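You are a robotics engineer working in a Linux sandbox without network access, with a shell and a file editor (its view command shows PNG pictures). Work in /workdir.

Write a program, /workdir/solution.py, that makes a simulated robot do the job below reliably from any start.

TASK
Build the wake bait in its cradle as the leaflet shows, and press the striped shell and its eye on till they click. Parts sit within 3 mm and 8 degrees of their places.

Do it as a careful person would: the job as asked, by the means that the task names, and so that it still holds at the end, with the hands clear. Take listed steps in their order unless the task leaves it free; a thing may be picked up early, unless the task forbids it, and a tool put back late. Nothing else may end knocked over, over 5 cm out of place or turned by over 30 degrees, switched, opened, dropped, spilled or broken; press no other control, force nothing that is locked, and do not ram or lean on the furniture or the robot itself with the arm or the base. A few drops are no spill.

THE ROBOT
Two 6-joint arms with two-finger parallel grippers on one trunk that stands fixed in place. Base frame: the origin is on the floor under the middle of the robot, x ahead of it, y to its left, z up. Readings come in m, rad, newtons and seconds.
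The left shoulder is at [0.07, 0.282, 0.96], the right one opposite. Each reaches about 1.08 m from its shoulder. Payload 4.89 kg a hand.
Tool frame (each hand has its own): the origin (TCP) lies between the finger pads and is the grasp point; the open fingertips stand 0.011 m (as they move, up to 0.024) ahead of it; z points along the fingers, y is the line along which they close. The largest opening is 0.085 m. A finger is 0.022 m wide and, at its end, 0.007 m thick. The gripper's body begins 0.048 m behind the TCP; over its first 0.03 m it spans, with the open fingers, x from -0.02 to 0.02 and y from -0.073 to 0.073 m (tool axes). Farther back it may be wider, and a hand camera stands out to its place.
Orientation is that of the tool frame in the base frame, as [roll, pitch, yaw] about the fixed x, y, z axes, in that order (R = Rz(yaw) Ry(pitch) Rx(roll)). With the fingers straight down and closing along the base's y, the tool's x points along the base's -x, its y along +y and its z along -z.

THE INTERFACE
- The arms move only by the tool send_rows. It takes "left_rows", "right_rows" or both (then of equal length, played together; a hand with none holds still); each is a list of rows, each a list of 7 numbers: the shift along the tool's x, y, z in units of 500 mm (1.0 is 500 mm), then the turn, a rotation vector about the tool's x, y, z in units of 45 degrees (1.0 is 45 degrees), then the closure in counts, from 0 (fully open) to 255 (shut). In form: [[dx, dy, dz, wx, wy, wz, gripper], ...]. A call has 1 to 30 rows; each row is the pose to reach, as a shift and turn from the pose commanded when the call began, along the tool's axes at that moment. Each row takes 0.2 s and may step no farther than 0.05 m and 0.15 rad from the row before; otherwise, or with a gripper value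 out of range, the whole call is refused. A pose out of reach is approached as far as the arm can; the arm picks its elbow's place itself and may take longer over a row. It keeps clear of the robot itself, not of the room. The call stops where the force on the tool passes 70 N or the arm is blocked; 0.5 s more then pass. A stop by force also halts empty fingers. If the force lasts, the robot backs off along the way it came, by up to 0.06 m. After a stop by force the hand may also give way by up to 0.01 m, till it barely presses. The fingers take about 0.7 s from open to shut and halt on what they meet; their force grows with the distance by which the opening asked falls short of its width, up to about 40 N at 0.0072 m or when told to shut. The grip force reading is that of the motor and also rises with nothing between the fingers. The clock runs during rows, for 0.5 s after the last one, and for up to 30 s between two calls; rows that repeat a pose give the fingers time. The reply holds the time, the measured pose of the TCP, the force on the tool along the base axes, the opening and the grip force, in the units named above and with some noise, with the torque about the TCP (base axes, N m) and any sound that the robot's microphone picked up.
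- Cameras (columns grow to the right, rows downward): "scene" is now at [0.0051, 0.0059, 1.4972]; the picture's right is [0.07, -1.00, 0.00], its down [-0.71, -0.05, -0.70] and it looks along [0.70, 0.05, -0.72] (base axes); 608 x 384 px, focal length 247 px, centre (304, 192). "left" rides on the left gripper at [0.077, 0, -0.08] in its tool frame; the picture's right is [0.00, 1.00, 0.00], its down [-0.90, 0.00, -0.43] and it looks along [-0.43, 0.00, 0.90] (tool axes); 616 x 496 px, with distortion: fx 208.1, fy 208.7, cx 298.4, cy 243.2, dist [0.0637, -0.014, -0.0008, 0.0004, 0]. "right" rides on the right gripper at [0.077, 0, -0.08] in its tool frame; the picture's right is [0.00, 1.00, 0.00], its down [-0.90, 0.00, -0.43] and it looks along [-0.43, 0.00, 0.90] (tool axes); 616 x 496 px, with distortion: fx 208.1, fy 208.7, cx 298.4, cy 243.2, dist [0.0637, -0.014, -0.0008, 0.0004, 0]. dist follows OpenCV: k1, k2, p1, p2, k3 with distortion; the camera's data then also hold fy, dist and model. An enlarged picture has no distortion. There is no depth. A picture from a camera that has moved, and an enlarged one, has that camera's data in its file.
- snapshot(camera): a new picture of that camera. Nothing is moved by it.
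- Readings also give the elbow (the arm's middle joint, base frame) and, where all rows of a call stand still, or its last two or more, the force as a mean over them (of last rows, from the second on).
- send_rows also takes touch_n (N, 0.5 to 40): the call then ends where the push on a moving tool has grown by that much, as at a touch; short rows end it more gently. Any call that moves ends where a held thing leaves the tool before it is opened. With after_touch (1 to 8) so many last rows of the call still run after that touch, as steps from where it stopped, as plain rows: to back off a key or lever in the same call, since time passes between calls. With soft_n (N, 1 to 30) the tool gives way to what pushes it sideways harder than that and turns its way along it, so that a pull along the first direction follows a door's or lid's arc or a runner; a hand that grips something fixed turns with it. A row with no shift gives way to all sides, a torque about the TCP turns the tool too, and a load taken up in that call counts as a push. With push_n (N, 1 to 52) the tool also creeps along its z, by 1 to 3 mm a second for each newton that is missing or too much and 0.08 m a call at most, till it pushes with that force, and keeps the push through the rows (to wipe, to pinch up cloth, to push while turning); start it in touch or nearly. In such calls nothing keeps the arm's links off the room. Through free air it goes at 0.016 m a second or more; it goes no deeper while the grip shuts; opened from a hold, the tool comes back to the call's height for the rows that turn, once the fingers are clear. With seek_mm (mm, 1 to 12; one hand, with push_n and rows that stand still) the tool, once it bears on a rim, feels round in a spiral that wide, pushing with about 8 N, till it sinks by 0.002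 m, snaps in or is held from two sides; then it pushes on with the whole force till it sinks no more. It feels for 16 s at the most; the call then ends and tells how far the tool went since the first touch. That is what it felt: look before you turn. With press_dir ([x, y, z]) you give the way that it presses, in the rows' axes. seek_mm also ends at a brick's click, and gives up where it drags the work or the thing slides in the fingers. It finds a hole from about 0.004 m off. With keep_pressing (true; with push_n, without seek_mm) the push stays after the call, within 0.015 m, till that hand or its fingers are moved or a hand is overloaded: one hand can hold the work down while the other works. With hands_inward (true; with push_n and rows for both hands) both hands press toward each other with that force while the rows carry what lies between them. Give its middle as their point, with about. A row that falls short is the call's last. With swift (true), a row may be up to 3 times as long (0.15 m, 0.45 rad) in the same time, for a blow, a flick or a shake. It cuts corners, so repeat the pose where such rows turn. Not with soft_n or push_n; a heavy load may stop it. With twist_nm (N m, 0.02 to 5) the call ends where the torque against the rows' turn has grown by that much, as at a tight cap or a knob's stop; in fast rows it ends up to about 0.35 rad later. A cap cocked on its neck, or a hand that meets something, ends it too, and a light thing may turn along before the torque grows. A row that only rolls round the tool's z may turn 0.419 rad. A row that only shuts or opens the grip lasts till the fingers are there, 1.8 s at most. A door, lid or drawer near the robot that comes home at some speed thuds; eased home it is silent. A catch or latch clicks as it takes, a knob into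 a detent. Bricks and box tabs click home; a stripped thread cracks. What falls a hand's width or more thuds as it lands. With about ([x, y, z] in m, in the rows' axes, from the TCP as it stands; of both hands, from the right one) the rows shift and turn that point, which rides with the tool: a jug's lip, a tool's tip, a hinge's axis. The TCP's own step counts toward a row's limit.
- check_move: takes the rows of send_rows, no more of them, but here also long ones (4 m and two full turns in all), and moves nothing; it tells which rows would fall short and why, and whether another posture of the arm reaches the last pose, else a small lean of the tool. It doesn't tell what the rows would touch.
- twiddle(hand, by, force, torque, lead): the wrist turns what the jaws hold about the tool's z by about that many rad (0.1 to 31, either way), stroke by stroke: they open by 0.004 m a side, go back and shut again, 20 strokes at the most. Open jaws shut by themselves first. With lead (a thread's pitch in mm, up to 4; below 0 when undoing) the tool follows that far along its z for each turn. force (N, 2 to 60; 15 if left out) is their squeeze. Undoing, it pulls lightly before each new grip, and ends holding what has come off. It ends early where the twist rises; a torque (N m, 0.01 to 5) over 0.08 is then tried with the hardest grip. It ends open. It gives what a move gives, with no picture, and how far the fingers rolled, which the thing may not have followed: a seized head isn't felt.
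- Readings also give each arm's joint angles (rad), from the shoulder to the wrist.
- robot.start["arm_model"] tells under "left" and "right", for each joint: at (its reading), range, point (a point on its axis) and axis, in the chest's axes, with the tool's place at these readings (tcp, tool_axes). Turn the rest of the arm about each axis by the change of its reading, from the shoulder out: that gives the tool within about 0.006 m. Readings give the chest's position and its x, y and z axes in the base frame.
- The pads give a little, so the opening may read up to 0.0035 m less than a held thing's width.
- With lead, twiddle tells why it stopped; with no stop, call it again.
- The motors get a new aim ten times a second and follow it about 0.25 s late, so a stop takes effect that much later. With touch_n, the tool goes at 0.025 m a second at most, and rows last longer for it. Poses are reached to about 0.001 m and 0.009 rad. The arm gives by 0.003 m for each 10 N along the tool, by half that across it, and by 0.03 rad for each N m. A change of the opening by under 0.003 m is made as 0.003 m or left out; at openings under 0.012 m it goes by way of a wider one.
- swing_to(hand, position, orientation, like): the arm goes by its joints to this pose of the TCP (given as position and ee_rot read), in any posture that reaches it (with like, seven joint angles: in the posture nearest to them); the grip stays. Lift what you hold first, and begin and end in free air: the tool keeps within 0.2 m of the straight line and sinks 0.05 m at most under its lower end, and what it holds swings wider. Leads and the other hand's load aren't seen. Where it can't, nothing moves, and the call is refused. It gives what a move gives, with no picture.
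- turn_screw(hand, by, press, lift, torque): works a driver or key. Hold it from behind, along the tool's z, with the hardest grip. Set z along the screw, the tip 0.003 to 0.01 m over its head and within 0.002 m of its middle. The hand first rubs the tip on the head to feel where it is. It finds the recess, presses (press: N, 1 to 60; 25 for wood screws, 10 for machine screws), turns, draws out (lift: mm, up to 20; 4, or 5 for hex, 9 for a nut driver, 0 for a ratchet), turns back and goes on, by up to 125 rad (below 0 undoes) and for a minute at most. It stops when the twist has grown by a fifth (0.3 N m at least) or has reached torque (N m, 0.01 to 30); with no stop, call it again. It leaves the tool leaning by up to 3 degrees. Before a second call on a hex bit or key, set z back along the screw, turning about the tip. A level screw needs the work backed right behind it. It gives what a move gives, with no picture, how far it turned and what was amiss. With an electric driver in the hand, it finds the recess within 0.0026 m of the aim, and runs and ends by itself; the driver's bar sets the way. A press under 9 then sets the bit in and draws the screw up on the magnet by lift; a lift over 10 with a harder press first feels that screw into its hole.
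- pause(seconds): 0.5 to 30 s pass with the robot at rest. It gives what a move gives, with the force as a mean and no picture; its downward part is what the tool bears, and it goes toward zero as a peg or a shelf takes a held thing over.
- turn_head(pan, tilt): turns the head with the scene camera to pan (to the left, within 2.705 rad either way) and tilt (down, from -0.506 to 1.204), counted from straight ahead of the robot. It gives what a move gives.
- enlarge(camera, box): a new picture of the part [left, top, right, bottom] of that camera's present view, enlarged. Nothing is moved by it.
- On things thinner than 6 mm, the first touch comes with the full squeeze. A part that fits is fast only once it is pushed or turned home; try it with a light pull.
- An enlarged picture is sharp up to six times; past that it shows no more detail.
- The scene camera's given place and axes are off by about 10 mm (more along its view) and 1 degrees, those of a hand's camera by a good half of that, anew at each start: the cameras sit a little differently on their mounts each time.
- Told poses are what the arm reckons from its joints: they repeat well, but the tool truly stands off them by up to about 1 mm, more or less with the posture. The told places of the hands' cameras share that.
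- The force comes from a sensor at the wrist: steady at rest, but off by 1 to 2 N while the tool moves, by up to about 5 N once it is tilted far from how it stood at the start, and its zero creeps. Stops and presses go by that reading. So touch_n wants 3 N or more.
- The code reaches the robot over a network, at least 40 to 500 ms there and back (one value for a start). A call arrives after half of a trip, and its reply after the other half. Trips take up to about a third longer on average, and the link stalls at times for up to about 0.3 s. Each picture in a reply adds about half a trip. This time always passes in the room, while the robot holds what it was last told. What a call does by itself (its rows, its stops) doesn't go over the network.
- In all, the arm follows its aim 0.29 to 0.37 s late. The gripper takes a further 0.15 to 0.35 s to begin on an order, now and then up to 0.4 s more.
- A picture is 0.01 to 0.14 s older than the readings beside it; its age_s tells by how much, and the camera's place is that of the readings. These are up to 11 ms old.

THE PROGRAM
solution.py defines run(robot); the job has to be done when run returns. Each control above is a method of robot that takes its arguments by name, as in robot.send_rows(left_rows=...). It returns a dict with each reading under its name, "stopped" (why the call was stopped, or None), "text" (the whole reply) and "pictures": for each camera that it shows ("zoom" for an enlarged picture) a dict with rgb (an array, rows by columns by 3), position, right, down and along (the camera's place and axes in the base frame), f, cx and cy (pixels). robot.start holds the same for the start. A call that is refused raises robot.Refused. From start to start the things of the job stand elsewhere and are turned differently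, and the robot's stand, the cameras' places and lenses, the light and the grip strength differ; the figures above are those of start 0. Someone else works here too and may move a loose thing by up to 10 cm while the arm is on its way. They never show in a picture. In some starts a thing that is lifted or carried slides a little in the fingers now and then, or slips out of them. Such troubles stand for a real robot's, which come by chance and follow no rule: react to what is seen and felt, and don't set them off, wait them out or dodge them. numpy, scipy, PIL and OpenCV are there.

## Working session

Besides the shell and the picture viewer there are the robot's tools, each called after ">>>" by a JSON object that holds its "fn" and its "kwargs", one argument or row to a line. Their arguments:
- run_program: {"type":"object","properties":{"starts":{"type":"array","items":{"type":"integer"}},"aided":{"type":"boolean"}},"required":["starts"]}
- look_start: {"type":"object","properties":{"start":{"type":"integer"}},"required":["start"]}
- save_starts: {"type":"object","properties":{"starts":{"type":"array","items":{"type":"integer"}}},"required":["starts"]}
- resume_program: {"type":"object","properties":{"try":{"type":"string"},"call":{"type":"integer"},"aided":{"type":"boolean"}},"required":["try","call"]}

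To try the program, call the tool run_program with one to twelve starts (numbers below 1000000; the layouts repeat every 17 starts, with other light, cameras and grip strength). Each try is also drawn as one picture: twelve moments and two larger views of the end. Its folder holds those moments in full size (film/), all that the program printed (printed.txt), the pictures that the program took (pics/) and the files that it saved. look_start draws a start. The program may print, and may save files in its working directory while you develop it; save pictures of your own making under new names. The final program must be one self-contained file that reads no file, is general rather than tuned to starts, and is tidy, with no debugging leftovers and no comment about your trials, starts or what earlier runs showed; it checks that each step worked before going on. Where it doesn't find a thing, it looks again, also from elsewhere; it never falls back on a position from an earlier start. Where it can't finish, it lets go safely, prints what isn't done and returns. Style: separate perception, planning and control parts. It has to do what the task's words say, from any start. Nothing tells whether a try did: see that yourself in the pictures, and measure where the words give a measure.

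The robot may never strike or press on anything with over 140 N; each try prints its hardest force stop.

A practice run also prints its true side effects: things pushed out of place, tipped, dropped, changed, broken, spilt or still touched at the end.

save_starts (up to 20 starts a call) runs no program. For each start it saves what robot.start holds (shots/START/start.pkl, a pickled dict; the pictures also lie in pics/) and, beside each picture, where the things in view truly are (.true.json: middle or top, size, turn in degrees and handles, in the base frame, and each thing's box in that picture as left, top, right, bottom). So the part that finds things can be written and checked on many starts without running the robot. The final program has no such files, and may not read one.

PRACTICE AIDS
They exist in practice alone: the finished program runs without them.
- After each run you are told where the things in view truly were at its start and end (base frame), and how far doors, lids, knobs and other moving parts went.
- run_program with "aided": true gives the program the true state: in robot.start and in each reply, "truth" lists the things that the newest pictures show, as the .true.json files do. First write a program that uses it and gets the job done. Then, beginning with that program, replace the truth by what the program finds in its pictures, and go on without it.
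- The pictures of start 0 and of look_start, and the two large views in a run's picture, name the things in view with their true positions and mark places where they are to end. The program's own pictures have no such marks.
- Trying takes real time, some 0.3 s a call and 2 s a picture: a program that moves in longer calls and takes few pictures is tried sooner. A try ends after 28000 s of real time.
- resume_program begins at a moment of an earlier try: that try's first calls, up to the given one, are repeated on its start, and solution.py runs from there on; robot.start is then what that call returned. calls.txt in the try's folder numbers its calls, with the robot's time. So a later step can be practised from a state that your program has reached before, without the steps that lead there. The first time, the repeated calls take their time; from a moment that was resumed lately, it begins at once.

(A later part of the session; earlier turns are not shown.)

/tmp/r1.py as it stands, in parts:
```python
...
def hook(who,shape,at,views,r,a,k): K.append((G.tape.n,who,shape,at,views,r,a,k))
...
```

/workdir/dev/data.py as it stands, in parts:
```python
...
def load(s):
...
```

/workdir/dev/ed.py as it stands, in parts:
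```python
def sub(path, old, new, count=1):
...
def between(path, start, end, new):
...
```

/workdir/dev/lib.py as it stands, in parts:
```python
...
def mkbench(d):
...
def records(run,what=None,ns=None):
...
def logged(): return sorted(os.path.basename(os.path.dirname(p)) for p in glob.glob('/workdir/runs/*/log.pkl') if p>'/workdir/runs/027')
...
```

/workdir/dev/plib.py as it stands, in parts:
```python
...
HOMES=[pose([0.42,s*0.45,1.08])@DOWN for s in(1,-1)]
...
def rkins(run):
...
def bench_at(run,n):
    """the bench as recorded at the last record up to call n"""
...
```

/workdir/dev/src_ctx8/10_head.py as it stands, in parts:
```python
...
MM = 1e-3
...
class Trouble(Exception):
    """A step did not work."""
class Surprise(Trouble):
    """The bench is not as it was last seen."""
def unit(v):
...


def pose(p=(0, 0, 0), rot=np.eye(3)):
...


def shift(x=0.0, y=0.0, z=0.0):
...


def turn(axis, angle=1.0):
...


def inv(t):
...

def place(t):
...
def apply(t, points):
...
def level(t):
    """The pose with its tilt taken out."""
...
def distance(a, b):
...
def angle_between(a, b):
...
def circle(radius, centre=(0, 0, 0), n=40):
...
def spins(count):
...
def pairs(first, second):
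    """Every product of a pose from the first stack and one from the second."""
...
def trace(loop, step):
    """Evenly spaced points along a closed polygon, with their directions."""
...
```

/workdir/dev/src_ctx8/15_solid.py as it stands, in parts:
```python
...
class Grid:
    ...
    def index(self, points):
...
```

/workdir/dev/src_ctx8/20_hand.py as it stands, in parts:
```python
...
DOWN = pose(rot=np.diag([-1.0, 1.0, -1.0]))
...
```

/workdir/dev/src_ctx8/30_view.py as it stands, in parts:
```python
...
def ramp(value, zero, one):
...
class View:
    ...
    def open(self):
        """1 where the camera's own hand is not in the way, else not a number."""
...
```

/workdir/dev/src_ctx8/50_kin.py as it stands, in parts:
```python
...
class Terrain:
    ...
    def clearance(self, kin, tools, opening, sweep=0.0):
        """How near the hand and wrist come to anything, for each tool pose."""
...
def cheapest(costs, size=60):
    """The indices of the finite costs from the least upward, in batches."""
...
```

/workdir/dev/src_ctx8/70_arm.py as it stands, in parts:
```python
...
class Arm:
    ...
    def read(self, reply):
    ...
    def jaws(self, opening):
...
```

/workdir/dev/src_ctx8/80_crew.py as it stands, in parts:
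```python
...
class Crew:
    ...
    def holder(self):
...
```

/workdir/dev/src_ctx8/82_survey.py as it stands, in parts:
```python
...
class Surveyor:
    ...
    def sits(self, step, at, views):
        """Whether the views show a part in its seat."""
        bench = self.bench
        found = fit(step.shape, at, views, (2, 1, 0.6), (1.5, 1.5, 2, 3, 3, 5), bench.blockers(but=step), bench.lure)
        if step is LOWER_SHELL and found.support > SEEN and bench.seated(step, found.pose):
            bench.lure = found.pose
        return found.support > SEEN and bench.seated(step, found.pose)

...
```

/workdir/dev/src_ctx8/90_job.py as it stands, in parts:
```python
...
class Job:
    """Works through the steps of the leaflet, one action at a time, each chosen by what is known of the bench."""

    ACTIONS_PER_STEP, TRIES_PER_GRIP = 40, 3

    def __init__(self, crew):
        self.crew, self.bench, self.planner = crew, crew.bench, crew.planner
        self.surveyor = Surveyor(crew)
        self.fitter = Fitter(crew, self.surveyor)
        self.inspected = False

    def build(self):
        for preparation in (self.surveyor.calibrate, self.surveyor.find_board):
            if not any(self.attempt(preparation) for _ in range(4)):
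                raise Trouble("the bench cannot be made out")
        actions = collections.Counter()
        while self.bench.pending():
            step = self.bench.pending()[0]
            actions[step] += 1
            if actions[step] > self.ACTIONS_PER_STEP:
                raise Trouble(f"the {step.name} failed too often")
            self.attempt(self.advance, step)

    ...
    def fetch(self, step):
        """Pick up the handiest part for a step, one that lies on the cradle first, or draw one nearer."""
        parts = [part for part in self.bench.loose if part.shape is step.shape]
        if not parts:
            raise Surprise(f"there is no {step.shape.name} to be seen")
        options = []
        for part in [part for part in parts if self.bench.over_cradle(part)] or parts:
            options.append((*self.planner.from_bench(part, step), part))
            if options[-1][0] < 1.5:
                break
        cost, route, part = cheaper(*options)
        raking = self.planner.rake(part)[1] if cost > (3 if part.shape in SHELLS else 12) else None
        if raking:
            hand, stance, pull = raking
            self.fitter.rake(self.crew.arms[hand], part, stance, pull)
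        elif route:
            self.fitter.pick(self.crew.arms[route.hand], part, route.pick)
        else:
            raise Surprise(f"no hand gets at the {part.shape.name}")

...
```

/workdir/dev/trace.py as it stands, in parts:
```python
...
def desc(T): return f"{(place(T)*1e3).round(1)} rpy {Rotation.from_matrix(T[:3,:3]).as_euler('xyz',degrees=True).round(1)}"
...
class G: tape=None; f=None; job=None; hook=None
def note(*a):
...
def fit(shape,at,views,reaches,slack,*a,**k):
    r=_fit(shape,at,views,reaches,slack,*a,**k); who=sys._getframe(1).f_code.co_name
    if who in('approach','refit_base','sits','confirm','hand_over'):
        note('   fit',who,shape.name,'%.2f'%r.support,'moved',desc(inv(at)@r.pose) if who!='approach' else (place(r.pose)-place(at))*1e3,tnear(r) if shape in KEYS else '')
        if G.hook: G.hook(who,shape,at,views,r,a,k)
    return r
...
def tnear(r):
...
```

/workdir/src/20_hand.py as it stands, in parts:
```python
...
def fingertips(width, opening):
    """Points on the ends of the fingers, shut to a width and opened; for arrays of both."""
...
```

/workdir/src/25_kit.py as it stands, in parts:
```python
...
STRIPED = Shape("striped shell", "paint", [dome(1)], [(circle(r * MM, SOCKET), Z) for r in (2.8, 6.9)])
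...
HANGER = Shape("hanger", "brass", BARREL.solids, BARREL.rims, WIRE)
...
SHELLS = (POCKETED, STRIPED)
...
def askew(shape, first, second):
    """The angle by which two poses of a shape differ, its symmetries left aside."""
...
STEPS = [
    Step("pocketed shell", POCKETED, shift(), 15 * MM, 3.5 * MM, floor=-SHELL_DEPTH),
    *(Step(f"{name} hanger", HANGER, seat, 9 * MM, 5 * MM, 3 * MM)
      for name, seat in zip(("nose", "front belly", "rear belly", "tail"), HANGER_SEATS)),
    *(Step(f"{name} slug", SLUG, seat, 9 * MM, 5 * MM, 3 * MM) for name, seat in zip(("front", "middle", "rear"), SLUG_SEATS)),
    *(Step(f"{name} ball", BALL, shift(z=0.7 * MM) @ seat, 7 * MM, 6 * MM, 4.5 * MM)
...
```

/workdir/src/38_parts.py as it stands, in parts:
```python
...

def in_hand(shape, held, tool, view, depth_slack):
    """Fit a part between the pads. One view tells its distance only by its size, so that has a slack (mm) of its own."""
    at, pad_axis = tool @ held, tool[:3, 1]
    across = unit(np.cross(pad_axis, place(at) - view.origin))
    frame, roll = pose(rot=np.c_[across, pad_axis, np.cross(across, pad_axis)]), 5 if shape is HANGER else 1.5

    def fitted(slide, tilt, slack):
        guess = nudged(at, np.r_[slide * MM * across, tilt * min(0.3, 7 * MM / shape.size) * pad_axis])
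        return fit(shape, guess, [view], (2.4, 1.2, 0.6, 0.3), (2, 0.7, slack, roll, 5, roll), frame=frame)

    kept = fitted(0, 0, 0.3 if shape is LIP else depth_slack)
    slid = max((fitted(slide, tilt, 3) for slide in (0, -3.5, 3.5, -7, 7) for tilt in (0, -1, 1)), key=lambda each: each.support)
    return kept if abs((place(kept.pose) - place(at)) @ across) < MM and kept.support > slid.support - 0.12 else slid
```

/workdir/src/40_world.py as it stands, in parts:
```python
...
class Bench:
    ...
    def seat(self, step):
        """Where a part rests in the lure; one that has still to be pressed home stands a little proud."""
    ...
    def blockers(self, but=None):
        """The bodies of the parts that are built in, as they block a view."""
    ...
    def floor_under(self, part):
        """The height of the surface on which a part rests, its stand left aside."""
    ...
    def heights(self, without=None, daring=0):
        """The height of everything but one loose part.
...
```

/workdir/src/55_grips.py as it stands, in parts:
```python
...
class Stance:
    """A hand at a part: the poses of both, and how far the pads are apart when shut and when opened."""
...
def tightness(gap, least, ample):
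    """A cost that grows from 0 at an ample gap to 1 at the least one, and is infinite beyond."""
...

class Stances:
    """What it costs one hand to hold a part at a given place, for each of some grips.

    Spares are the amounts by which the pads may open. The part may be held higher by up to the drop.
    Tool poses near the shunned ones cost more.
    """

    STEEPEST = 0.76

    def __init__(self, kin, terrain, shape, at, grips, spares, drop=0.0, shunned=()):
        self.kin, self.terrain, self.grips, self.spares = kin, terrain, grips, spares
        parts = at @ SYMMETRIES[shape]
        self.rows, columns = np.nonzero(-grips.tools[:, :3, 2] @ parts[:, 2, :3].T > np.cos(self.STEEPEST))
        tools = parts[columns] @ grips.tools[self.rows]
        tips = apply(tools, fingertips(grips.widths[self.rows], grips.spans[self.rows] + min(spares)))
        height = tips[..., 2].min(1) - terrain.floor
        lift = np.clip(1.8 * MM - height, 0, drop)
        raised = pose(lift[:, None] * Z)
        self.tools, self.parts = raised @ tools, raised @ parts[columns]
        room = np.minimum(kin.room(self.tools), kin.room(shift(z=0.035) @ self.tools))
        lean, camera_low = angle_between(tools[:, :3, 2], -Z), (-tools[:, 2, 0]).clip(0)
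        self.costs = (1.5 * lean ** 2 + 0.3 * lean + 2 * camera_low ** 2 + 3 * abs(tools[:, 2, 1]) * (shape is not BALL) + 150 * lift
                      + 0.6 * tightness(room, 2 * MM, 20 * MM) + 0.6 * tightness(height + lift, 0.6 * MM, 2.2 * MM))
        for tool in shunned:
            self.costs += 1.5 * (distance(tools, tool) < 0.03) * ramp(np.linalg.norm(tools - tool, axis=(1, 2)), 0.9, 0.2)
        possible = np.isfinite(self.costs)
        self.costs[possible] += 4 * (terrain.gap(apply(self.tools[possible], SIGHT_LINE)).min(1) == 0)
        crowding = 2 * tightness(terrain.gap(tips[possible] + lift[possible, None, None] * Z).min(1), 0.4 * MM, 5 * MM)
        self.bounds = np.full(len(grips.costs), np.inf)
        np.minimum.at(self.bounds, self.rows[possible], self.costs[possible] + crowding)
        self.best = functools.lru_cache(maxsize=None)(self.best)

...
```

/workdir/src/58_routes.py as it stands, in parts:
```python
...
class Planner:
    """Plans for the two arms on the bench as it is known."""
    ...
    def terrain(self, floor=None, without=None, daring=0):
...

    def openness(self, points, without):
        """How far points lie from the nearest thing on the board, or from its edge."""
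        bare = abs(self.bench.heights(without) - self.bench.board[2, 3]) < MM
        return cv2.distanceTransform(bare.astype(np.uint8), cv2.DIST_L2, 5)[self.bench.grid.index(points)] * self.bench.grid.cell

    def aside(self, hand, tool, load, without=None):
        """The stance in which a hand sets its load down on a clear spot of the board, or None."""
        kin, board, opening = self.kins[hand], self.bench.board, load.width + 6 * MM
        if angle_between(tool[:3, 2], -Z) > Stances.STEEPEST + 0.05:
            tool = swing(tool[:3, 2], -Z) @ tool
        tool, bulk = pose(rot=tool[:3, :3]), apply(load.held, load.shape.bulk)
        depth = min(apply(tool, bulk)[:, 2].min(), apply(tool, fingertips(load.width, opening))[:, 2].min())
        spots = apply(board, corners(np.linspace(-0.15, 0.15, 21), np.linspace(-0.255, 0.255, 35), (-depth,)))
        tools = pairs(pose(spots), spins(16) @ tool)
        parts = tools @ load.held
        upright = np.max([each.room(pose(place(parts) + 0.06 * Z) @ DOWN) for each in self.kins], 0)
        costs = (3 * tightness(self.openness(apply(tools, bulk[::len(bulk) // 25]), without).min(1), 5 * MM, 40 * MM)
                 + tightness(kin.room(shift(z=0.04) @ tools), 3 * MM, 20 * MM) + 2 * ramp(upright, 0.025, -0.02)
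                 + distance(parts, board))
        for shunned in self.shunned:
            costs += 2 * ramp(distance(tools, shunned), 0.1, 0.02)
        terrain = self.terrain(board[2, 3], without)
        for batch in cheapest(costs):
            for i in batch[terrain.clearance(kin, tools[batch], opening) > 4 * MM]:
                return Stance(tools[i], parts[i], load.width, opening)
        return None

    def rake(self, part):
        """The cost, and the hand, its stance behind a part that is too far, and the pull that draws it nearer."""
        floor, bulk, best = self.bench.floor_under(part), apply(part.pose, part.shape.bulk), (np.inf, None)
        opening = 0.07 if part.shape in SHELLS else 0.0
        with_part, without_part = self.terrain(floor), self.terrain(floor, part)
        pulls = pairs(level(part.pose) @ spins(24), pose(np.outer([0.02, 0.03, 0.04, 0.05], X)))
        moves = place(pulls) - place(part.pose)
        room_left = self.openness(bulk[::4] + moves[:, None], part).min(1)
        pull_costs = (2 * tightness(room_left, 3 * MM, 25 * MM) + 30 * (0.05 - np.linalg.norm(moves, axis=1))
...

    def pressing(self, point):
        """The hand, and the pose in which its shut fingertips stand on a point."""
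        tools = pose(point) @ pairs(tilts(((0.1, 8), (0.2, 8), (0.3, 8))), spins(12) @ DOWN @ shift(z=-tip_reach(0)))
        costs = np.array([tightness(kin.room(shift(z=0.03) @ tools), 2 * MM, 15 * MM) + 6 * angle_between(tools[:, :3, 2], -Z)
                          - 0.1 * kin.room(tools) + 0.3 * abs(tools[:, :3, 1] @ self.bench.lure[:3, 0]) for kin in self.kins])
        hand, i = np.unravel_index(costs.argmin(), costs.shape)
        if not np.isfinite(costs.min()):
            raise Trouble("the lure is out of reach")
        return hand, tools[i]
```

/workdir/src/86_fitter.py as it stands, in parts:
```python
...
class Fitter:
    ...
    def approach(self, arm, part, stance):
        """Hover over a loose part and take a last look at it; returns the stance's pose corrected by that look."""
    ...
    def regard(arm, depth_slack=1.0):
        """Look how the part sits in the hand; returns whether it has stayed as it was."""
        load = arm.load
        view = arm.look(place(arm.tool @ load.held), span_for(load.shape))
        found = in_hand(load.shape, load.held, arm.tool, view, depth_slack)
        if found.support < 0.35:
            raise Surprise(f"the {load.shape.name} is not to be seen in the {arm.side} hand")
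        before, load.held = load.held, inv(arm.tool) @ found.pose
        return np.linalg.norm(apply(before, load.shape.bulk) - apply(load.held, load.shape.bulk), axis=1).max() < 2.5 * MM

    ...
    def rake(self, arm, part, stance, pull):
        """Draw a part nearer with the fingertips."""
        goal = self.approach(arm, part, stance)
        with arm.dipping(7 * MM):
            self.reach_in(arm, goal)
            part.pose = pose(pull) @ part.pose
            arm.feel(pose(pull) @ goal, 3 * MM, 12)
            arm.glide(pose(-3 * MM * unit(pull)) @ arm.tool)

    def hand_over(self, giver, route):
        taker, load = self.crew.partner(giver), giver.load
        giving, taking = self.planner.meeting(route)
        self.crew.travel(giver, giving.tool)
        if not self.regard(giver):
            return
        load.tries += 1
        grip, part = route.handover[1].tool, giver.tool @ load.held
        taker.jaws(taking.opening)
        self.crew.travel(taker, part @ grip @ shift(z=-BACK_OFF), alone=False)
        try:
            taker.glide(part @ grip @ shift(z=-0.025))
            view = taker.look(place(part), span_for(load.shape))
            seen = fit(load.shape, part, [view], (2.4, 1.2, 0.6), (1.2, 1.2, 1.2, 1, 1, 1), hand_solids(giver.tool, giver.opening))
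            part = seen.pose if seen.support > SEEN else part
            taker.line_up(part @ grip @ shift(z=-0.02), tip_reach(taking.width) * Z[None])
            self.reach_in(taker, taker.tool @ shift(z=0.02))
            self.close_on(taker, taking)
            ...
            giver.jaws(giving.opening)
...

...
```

View /tmp/m.png

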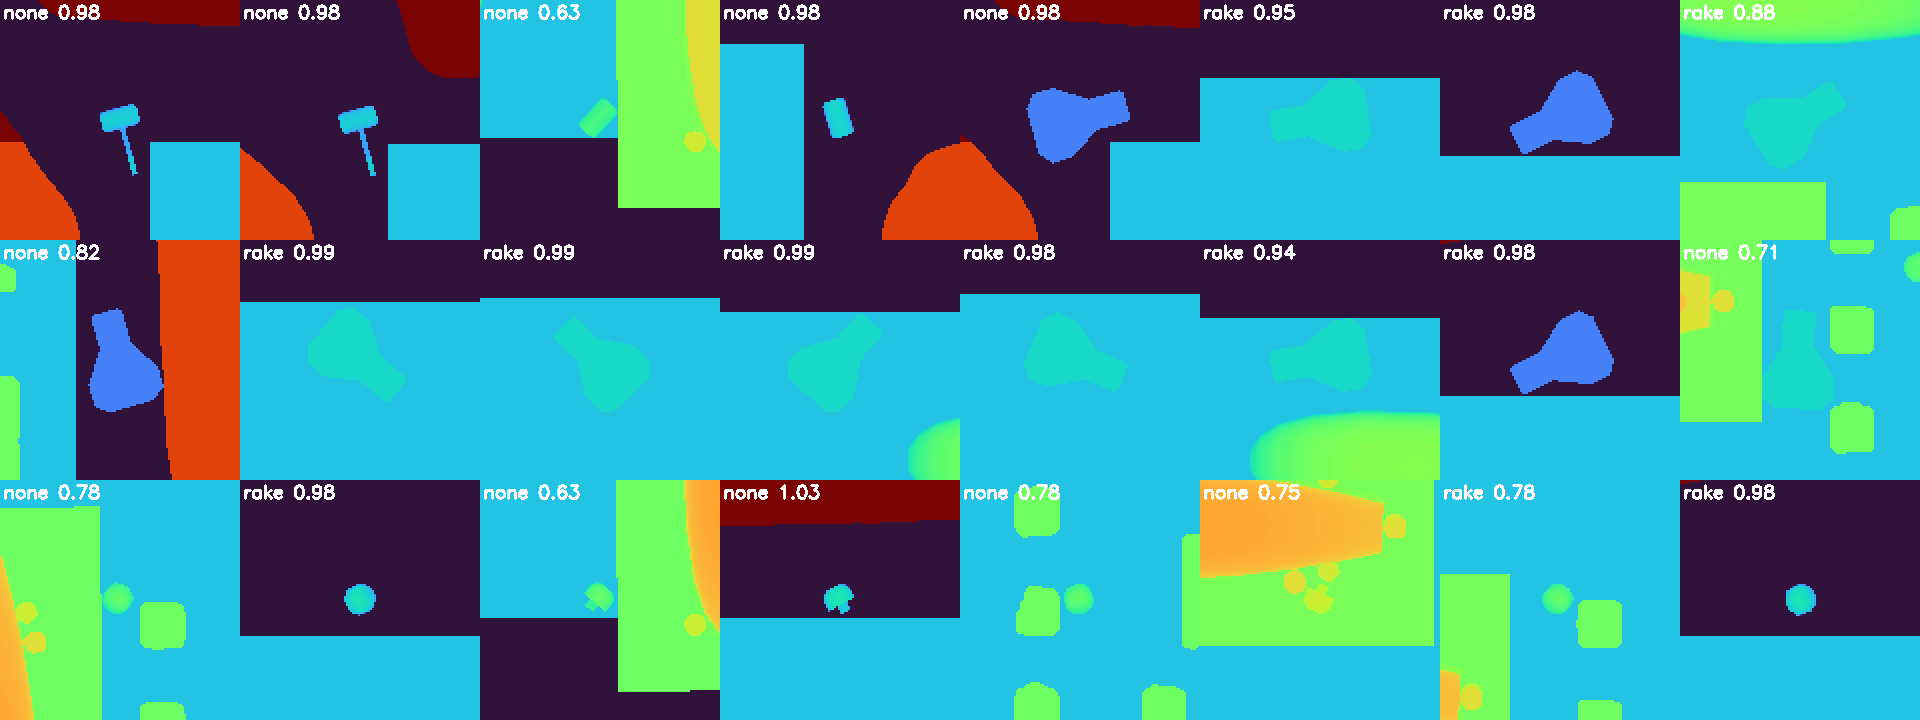

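```bash
cd /workdir; cat > /tmp/e5.py <<'EOF'
exec(open('/workdir/dev/ed.py').read())
between('src/58_routes.py','''    def openness(''','''    def aside(''','''    def openness(self, points, floor, without):
        """How far points lie from the nearest thing on a floor, or from its edge."""
        bare = abs(self.bench.heights(without) - floor) < MM
        return cv2.distanceTransform(bare.astype(np.uint8), cv2.DIST_L2, 5)[self.bench.grid.index(points)] * self.bench.grid.cell

    def farness(self, points):
        """From 0 where a hand can stand upright over the points to 1 where neither can."""
        return ramp(np.max([kin.room(pose(points + 0.06 * Z) @ DOWN) for kin in self.kins], 0), 0.025, -0.02)

''')
between('src/58_routes.py','''        upright = np.max([each.room''','''        for shunned in self.shunned:''','''        room = self.openness(apply(tools, bulk[::len(bulk) // 25]), board[2, 3], without).min(1)
        costs = (3 * tightness(room, 5 * MM, 40 * MM) + tightness(kin.room(shift(z=0.04) @ tools), 3 * MM, 20 * MM)
                 + 2 * self.farness(place(parts)) + distance(parts, board))
''')
between('src/58_routes.py','''    def rake(self, part):''','''    def pressing(''','''    def pulls(self, part, floor):
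        """Level moves that would draw a part nearer or into the open, and their costs."""
        moves = np.vstack([circle(length, n=24) for length in (0.02, 0.03, 0.04, 0.05)]) @ level(part.pose)[:3, :3].T
        ways = apply(part.pose, part.shape.bulk[::4]) + np.multiply.outer((0.3, 0.5, 0.75, 1), moves)[:, :, None]
        room = self.openness(ways, floor, part).min(2)
        costs = 2 * tightness(room[-1] * (room.min(0) > 0), 3 * MM, 25 * MM) + 30 * (0.05 - np.linalg.norm(moves, axis=1))
        return moves, costs + 4 * abs(unit(moves) @ part.pose[:3, 0]) * (part.shape in SHELLS)

    def rake(self, part):
        """The cost, and the hand, its stance behind a part that cannot be gripped, and the move by which it draws the part."""
        floor, bulk, best = self.bench.floor_under(part), apply(part.pose, part.shape.bulk), (np.inf, None)
        width, height = (0.07, 3 * MM) if part.shape in SHELLS else (0.0, MM)
        with_part, without_part = self.terrain(floor), self.terrain(floor, part)
        far = part.shape in SHELLS or self.farness(place(part.pose)) > 0.3
        leans = pairs(turn(Y, np.radians(np.arange(0, 56, 5))), spins(2) @ DOWN)
        for (hand, kin), (move, cost) in itertools.product(enumerate(self.kins), list(zip(*self.pulls(part, floor)))):
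            ahead = unit(move)
            nearing = ahead @ unit((kin.base - place(part.pose)) * [1, 1, 0]) if far else 1
            if nearing < 0.6 or cost >= best[0]:
                continue
            tools = turn(Z, np.arctan2(move[1], move[0])) @ leans
            tips = apply(tools, fingertips(width, width))
            rear = place(part.pose) + ahead * ((bulk - place(part.pose)) @ ahead).min()
            spots = rear - np.outer((tips @ ahead).max(1), ahead)
            tools = pose(np.c_[spots[:, :2], floor + height - tips[..., 2].min(1)]) @ tools
            tools = pairs(pose(np.outer(np.arange(4, 30, 3) * -MM, ahead)), tools)
            costs = (cost + 1 - nearing + tightness(kin.room(shift(z=0.03) @ tools), 2 * MM, 15 * MM)
                     + angle_between(tools[:, :3, 2], -Z) + self.aversion(tools))
            for batch in cheapest(np.where(costs < best[0], costs, np.inf)):
                gaps = with_part.clearance(kin, tools[batch], width)
                for i, gap in zip(batch[gaps > 3 * MM], gaps[gaps > 3 * MM]):
                    way = move + ahead * gap
                    if costs[i] < best[0] and without_part.clearance(kin, pose(np.linspace(0, way, 6)) @ tools[i], width).min() > 2 * MM:
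                        best = costs[i], (hand, Stance(tools[i], part.pose, width, max(width, 0.04)), way)
        return best

''')
sub('src/58_routes.py',''' + self.aversion(tools))''',''' + aversion(tools, self.shunned))''')
sub('src/55_grips.py','''        for tool in shunned:
            self.costs += 1.5 * (distance(tools, tool) < 0.03) * ramp(np.linalg.norm(tools - tool, axis=(1, 2)), 0.9, 0.2)
''','''        self.costs += aversion(tools, shunned)
''')
sub('src/55_grips.py','''class Stances:''','''def aversion(tools, shunned):
    """A cost for tool poses that are like those in which something went wrong."""
    return sum(1.5 * (distance(tools, tool) < 0.03) * ramp(np.linalg.norm(tools - tool, axis=(1, 2)), 0.9, 0.2) for tool in shunned)


class Stances:''')
sub('src/55_grips.py','''    Tool poses near the shunned ones cost more.
''','')
sub('src/86_fitter.py','''        """Draw a part nearer with the fingertips."""
        goal = self.approach(arm, part, stance)
''','''        """Draw a part along with the fingertips."""
        goal = self.approach(arm, part, stance)
        arm.jaws(stance.width)
''')
sub('src/86_fitter.py','''            raise Surprise(f"the {load.shape.name} is not to be seen in the {arm.side} hand")''','''            load.tries += 1
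            raise Trouble(f"the {load.shape.name} is not to be seen in the {arm.side} hand")''')
sub('src/90_job.py','(3 if part.shape in SHELLS else 12)','(3 if part.shape in SHELLS else 16)')
sub('src/90_job.py','''    ACTIONS_PER_STEP, TRIES_PER_GRIP = 40, 3''','''    EFFORT_PER_STEP, EFFORT_OF_STOCKTAKING, TRIES_PER_GRIP = 60, 8, 3''')
sub('src/90_job.py','''        actions = collections.Counter()
''','''        effort = collections.Counter()
''')
sub('src/90_job.py','''            actions[step] += 1
            if actions[step] > self.ACTIONS_PER_STEP:''','''            effort[step] += self.EFFORT_OF_STOCKTAKING if self.bench.stale and not self.crew.holder() else 1
            if effort[step] > self.EFFORT_PER_STEP:''')
sub('src/82_survey.py','''        found = fit(step.shape, at, views, (2, 1, 0.6), (1.5, 1.5, 2, 3, 3, 5), bench.blockers(but=step), bench.lure)
''','''        found = in_seat(step.shape, at, views, bench.blockers(but=step), bench.lure)
''')
sub('src/38_parts.py','''def in_hand(''','''def in_seat(shape, at, views, blockers, lure):
    """Fit a part in its seat. An empty groove looks like a wire, so a hanger is also tried with its wire beside it."""
    turns = turn(Z, (0, -0.2, 0.2, -0.4, 0.4) if shape is HANGER else (0,))
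    fits = [fit(shape, at @ each, views, (2, 1, 0.6), (1.5, 1.5, 2, 3, 3, 5), blockers, lure) for each in turns]
    return max(fits, key=lambda each: each.support + 0.05 * (each is fits[0]))


def in_hand(''')
EOF
python3 /tmp/e5.py; cat > /tmp/t9.py <<'EOF'
exec(open('/workdir/dev/plib.py').read())
for run in logged():
    for r in records(run,('sits',)):
        if r['shape'] is not HANGER: continue
        b=mkbench(r['bench']); st=min((s for s in STEPS if s.shape is HANGER),key=lambda s:distance(b.seat(s),r['at']))
        f=in_seat(HANGER,r['at'],r['views'],b.blockers(but=st),b.lure)
        a=np.degrees(askew(HANGER,b.seat(st),f.pose))
        if a>3 or f.support<0.75: print(run,r['n'],st.name,'%.2f -> %.2f askew %.1f'%(r['support'],f.support,a))
EOF
python3 /tmp/t9.py; sed -i "s/if who in('approach','refit_base','sits','confirm','hand_over'):/if who in('approach','refit_base','confirm','hand_over'):/" dev/trace.py; cat >> dev/trace.py <<'EOF'
_in_seat=in_seat
def in_seat(shape,at,views,*a):
    r=_in_seat(shape,at,views,*a); note('   fit sits',shape.name,'%.2f'%r.support,'moved',desc(inv(at)@r.pose),tnear(r) if shape in KEYS else '')
    if G.hook: G.hook('sits',shape,at,views,r,a,{})
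    return r
EOF
```

```text
027_start2 401 rear belly hanger 0.84 -> 0.84 askew 3.1
027_start4 242 rear belly hanger 0.74 -> 0.74 askew 1.7
027_start4 260 tail hanger 0.71 -> 0.71 askew 0.5
028_start3 1505 rear belly hanger 0.50 -> 0.69 askew 22.7
028_start5 223 front belly hanger 0.71 -> 0.71 askew 1.0
028_start7 237 rear belly hanger 0.73 -> 0.73 askew 0.7
```

```bash
cd /workdir; time python3 dev/mc.py 30; cat > /tmp/t10.py <<'EOF'
exec(open('/workdir/dev/plib.py').read())
import warnings; warnings.simplefilter('ignore')
for run in ('028_start4','028_start8','028_start5'):
    L=[l for l in open(f'/workdir/runs/{run}/trace.txt') if 'plan rake striped' in l or 'plan rake pocketed' in l]
    for l in L:
        print(l.strip()); n=int(l[1:5]); b=bench_at(run,n); P=Planner(rkins(run),HOMES,b); p=[p for p in b.loose if p.shape is STRIPED][0]; t0=time.time()
        c,k=P.rake(p); print('   now %.2f'%c,k and (k[0],desc(k[1].tool),k[2]*1e3),time.time()-t0)
EOF
python3 /tmp/t10.py
```

```text
hanger {'none': 2, 0: 88}
slug {0: 85, 2: 1, 'none': 2, 1: 2}
ball {0: 88, 1: 2}
lip {'none': 5, 0: 76, 'rake': 7, 2: 1, 3: 1}
eye {0: 79, 1: 2, 'none': 5, 'rake': 3, 3: 1}
[ 608   204]    plan rake striped shell@[958. -96. 748.] (1.84 (1 (lean -25/0 yaw 15 w70 o70) [-24.  -7.   0.]))
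   now 1.84 (1, '[995.8 -85.3 770.9] rpy [-180.    25.  -164.3]', array([-25.57,  -7.2 ,   0.  ])) 0.31510257720947266
[ 624   206]    plan rake striped shell@[ 942. -100.  748.] (2.15 (1 (lean -19/0 yaw 13 w70 o70) [-34.  -8.   0.]))
real	3m48.018s
user	4m43.556s
sys	0m2.438s
Traceback (most recent call last):
  File "/tmp/t10.py", line 6, in <module>
    print(l.strip()); n=int(l[1:5]); b=bench_at(run,n); P=Planner(rkins(run),HOMES,b); p=[p for p in b.loose if p.shape is STRIPED][0]; t0=time.time()
                                                                                         ~~~~~~~~~~~~~~~~~~~~~~~~~~~~~~~~~~~~~~~~~~^^^
IndexError: list index out of range
```

```bash
cd /workdir; ls; ls dev src; wc -l src/*; ls dev/resume.txt; ls runs | tail -20
```

```text
dev
pics
runs
shots
solution.py
src
start0
dev:
base0.py
base1.py
bench0.pkl
bench10.pkl
bench11.pkl
bench13.pkl
bench16.pkl
bench2.pkl
bench3.pkl
bench5.pkl
bench6.pkl
bench7.pkl
bench8.pkl
benches.py
boards.pkl
build.py
c1.py
caldata.pkl
close0.pkl
close10.pkl
close11.pkl
close13.pkl
close16.pkl
close2.pkl
close3.pkl
close5.pkl
close6.pkl
close7.pkl
close8.pkl
data.py
e1.py
e2.py
e3.py
ed.py
fits.py
fl.py
harvest.py
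lib.py
mc.py
meas.py
mkbench.py
mont.py
off.py
old_src
plib.py
recal.pkl
recal.py
record.py
replay.py
show.py
src_ctx4
src_ctx5
src_ctx7
src_ctx8
state1.pkl
trace.py
truths.py
v.py
wrap.py
x0.py
x1.py
x10.py
x11.py
x12.py
x2.py
x3.py
x4.py
x5.py
x6.py
x7.py
x8.py
x9.py
y1.py

src:
10_head.py
15_solid.py
20_hand.py
25_kit.py
30_view.py
34_fit.py
36_bench.py
38_parts.py
40_world.py
50_kin.py
55_grips.py
58_routes.py
70_arm.py
80_crew.py
82_survey.py
86_fitter.py
90_job.py
   146 src/10_head.py
    76 src/15_solid.py
    72 src/20_hand.py
   129 src/25_kit.py
   126 src/30_view.py
   167 src/34_fit.py
    68 src/36_bench.py
   202 src/38_parts.py
   160 src/40_world.py
   159 src/50_kin.py
   165 src/55_grips.py
   269 src/58_routes.py
   124 src/70_arm.py
    58 src/80_crew.py
   232 src/82_survey.py
   185 src/86_fitter.py
   115 src/90_job.py
  2453 total
024_start16
024_start2
024_start3
024_start5
024_start6
024_start7
025_start1
026_start1
027_start0
027_start10
027_start2
027_start3
027_start4
027_start5
028_start0
028_start3
028_start4
028_start5
028_start7
028_start8ls: cannot access 'dev/resume.txt': No such file or directory
```

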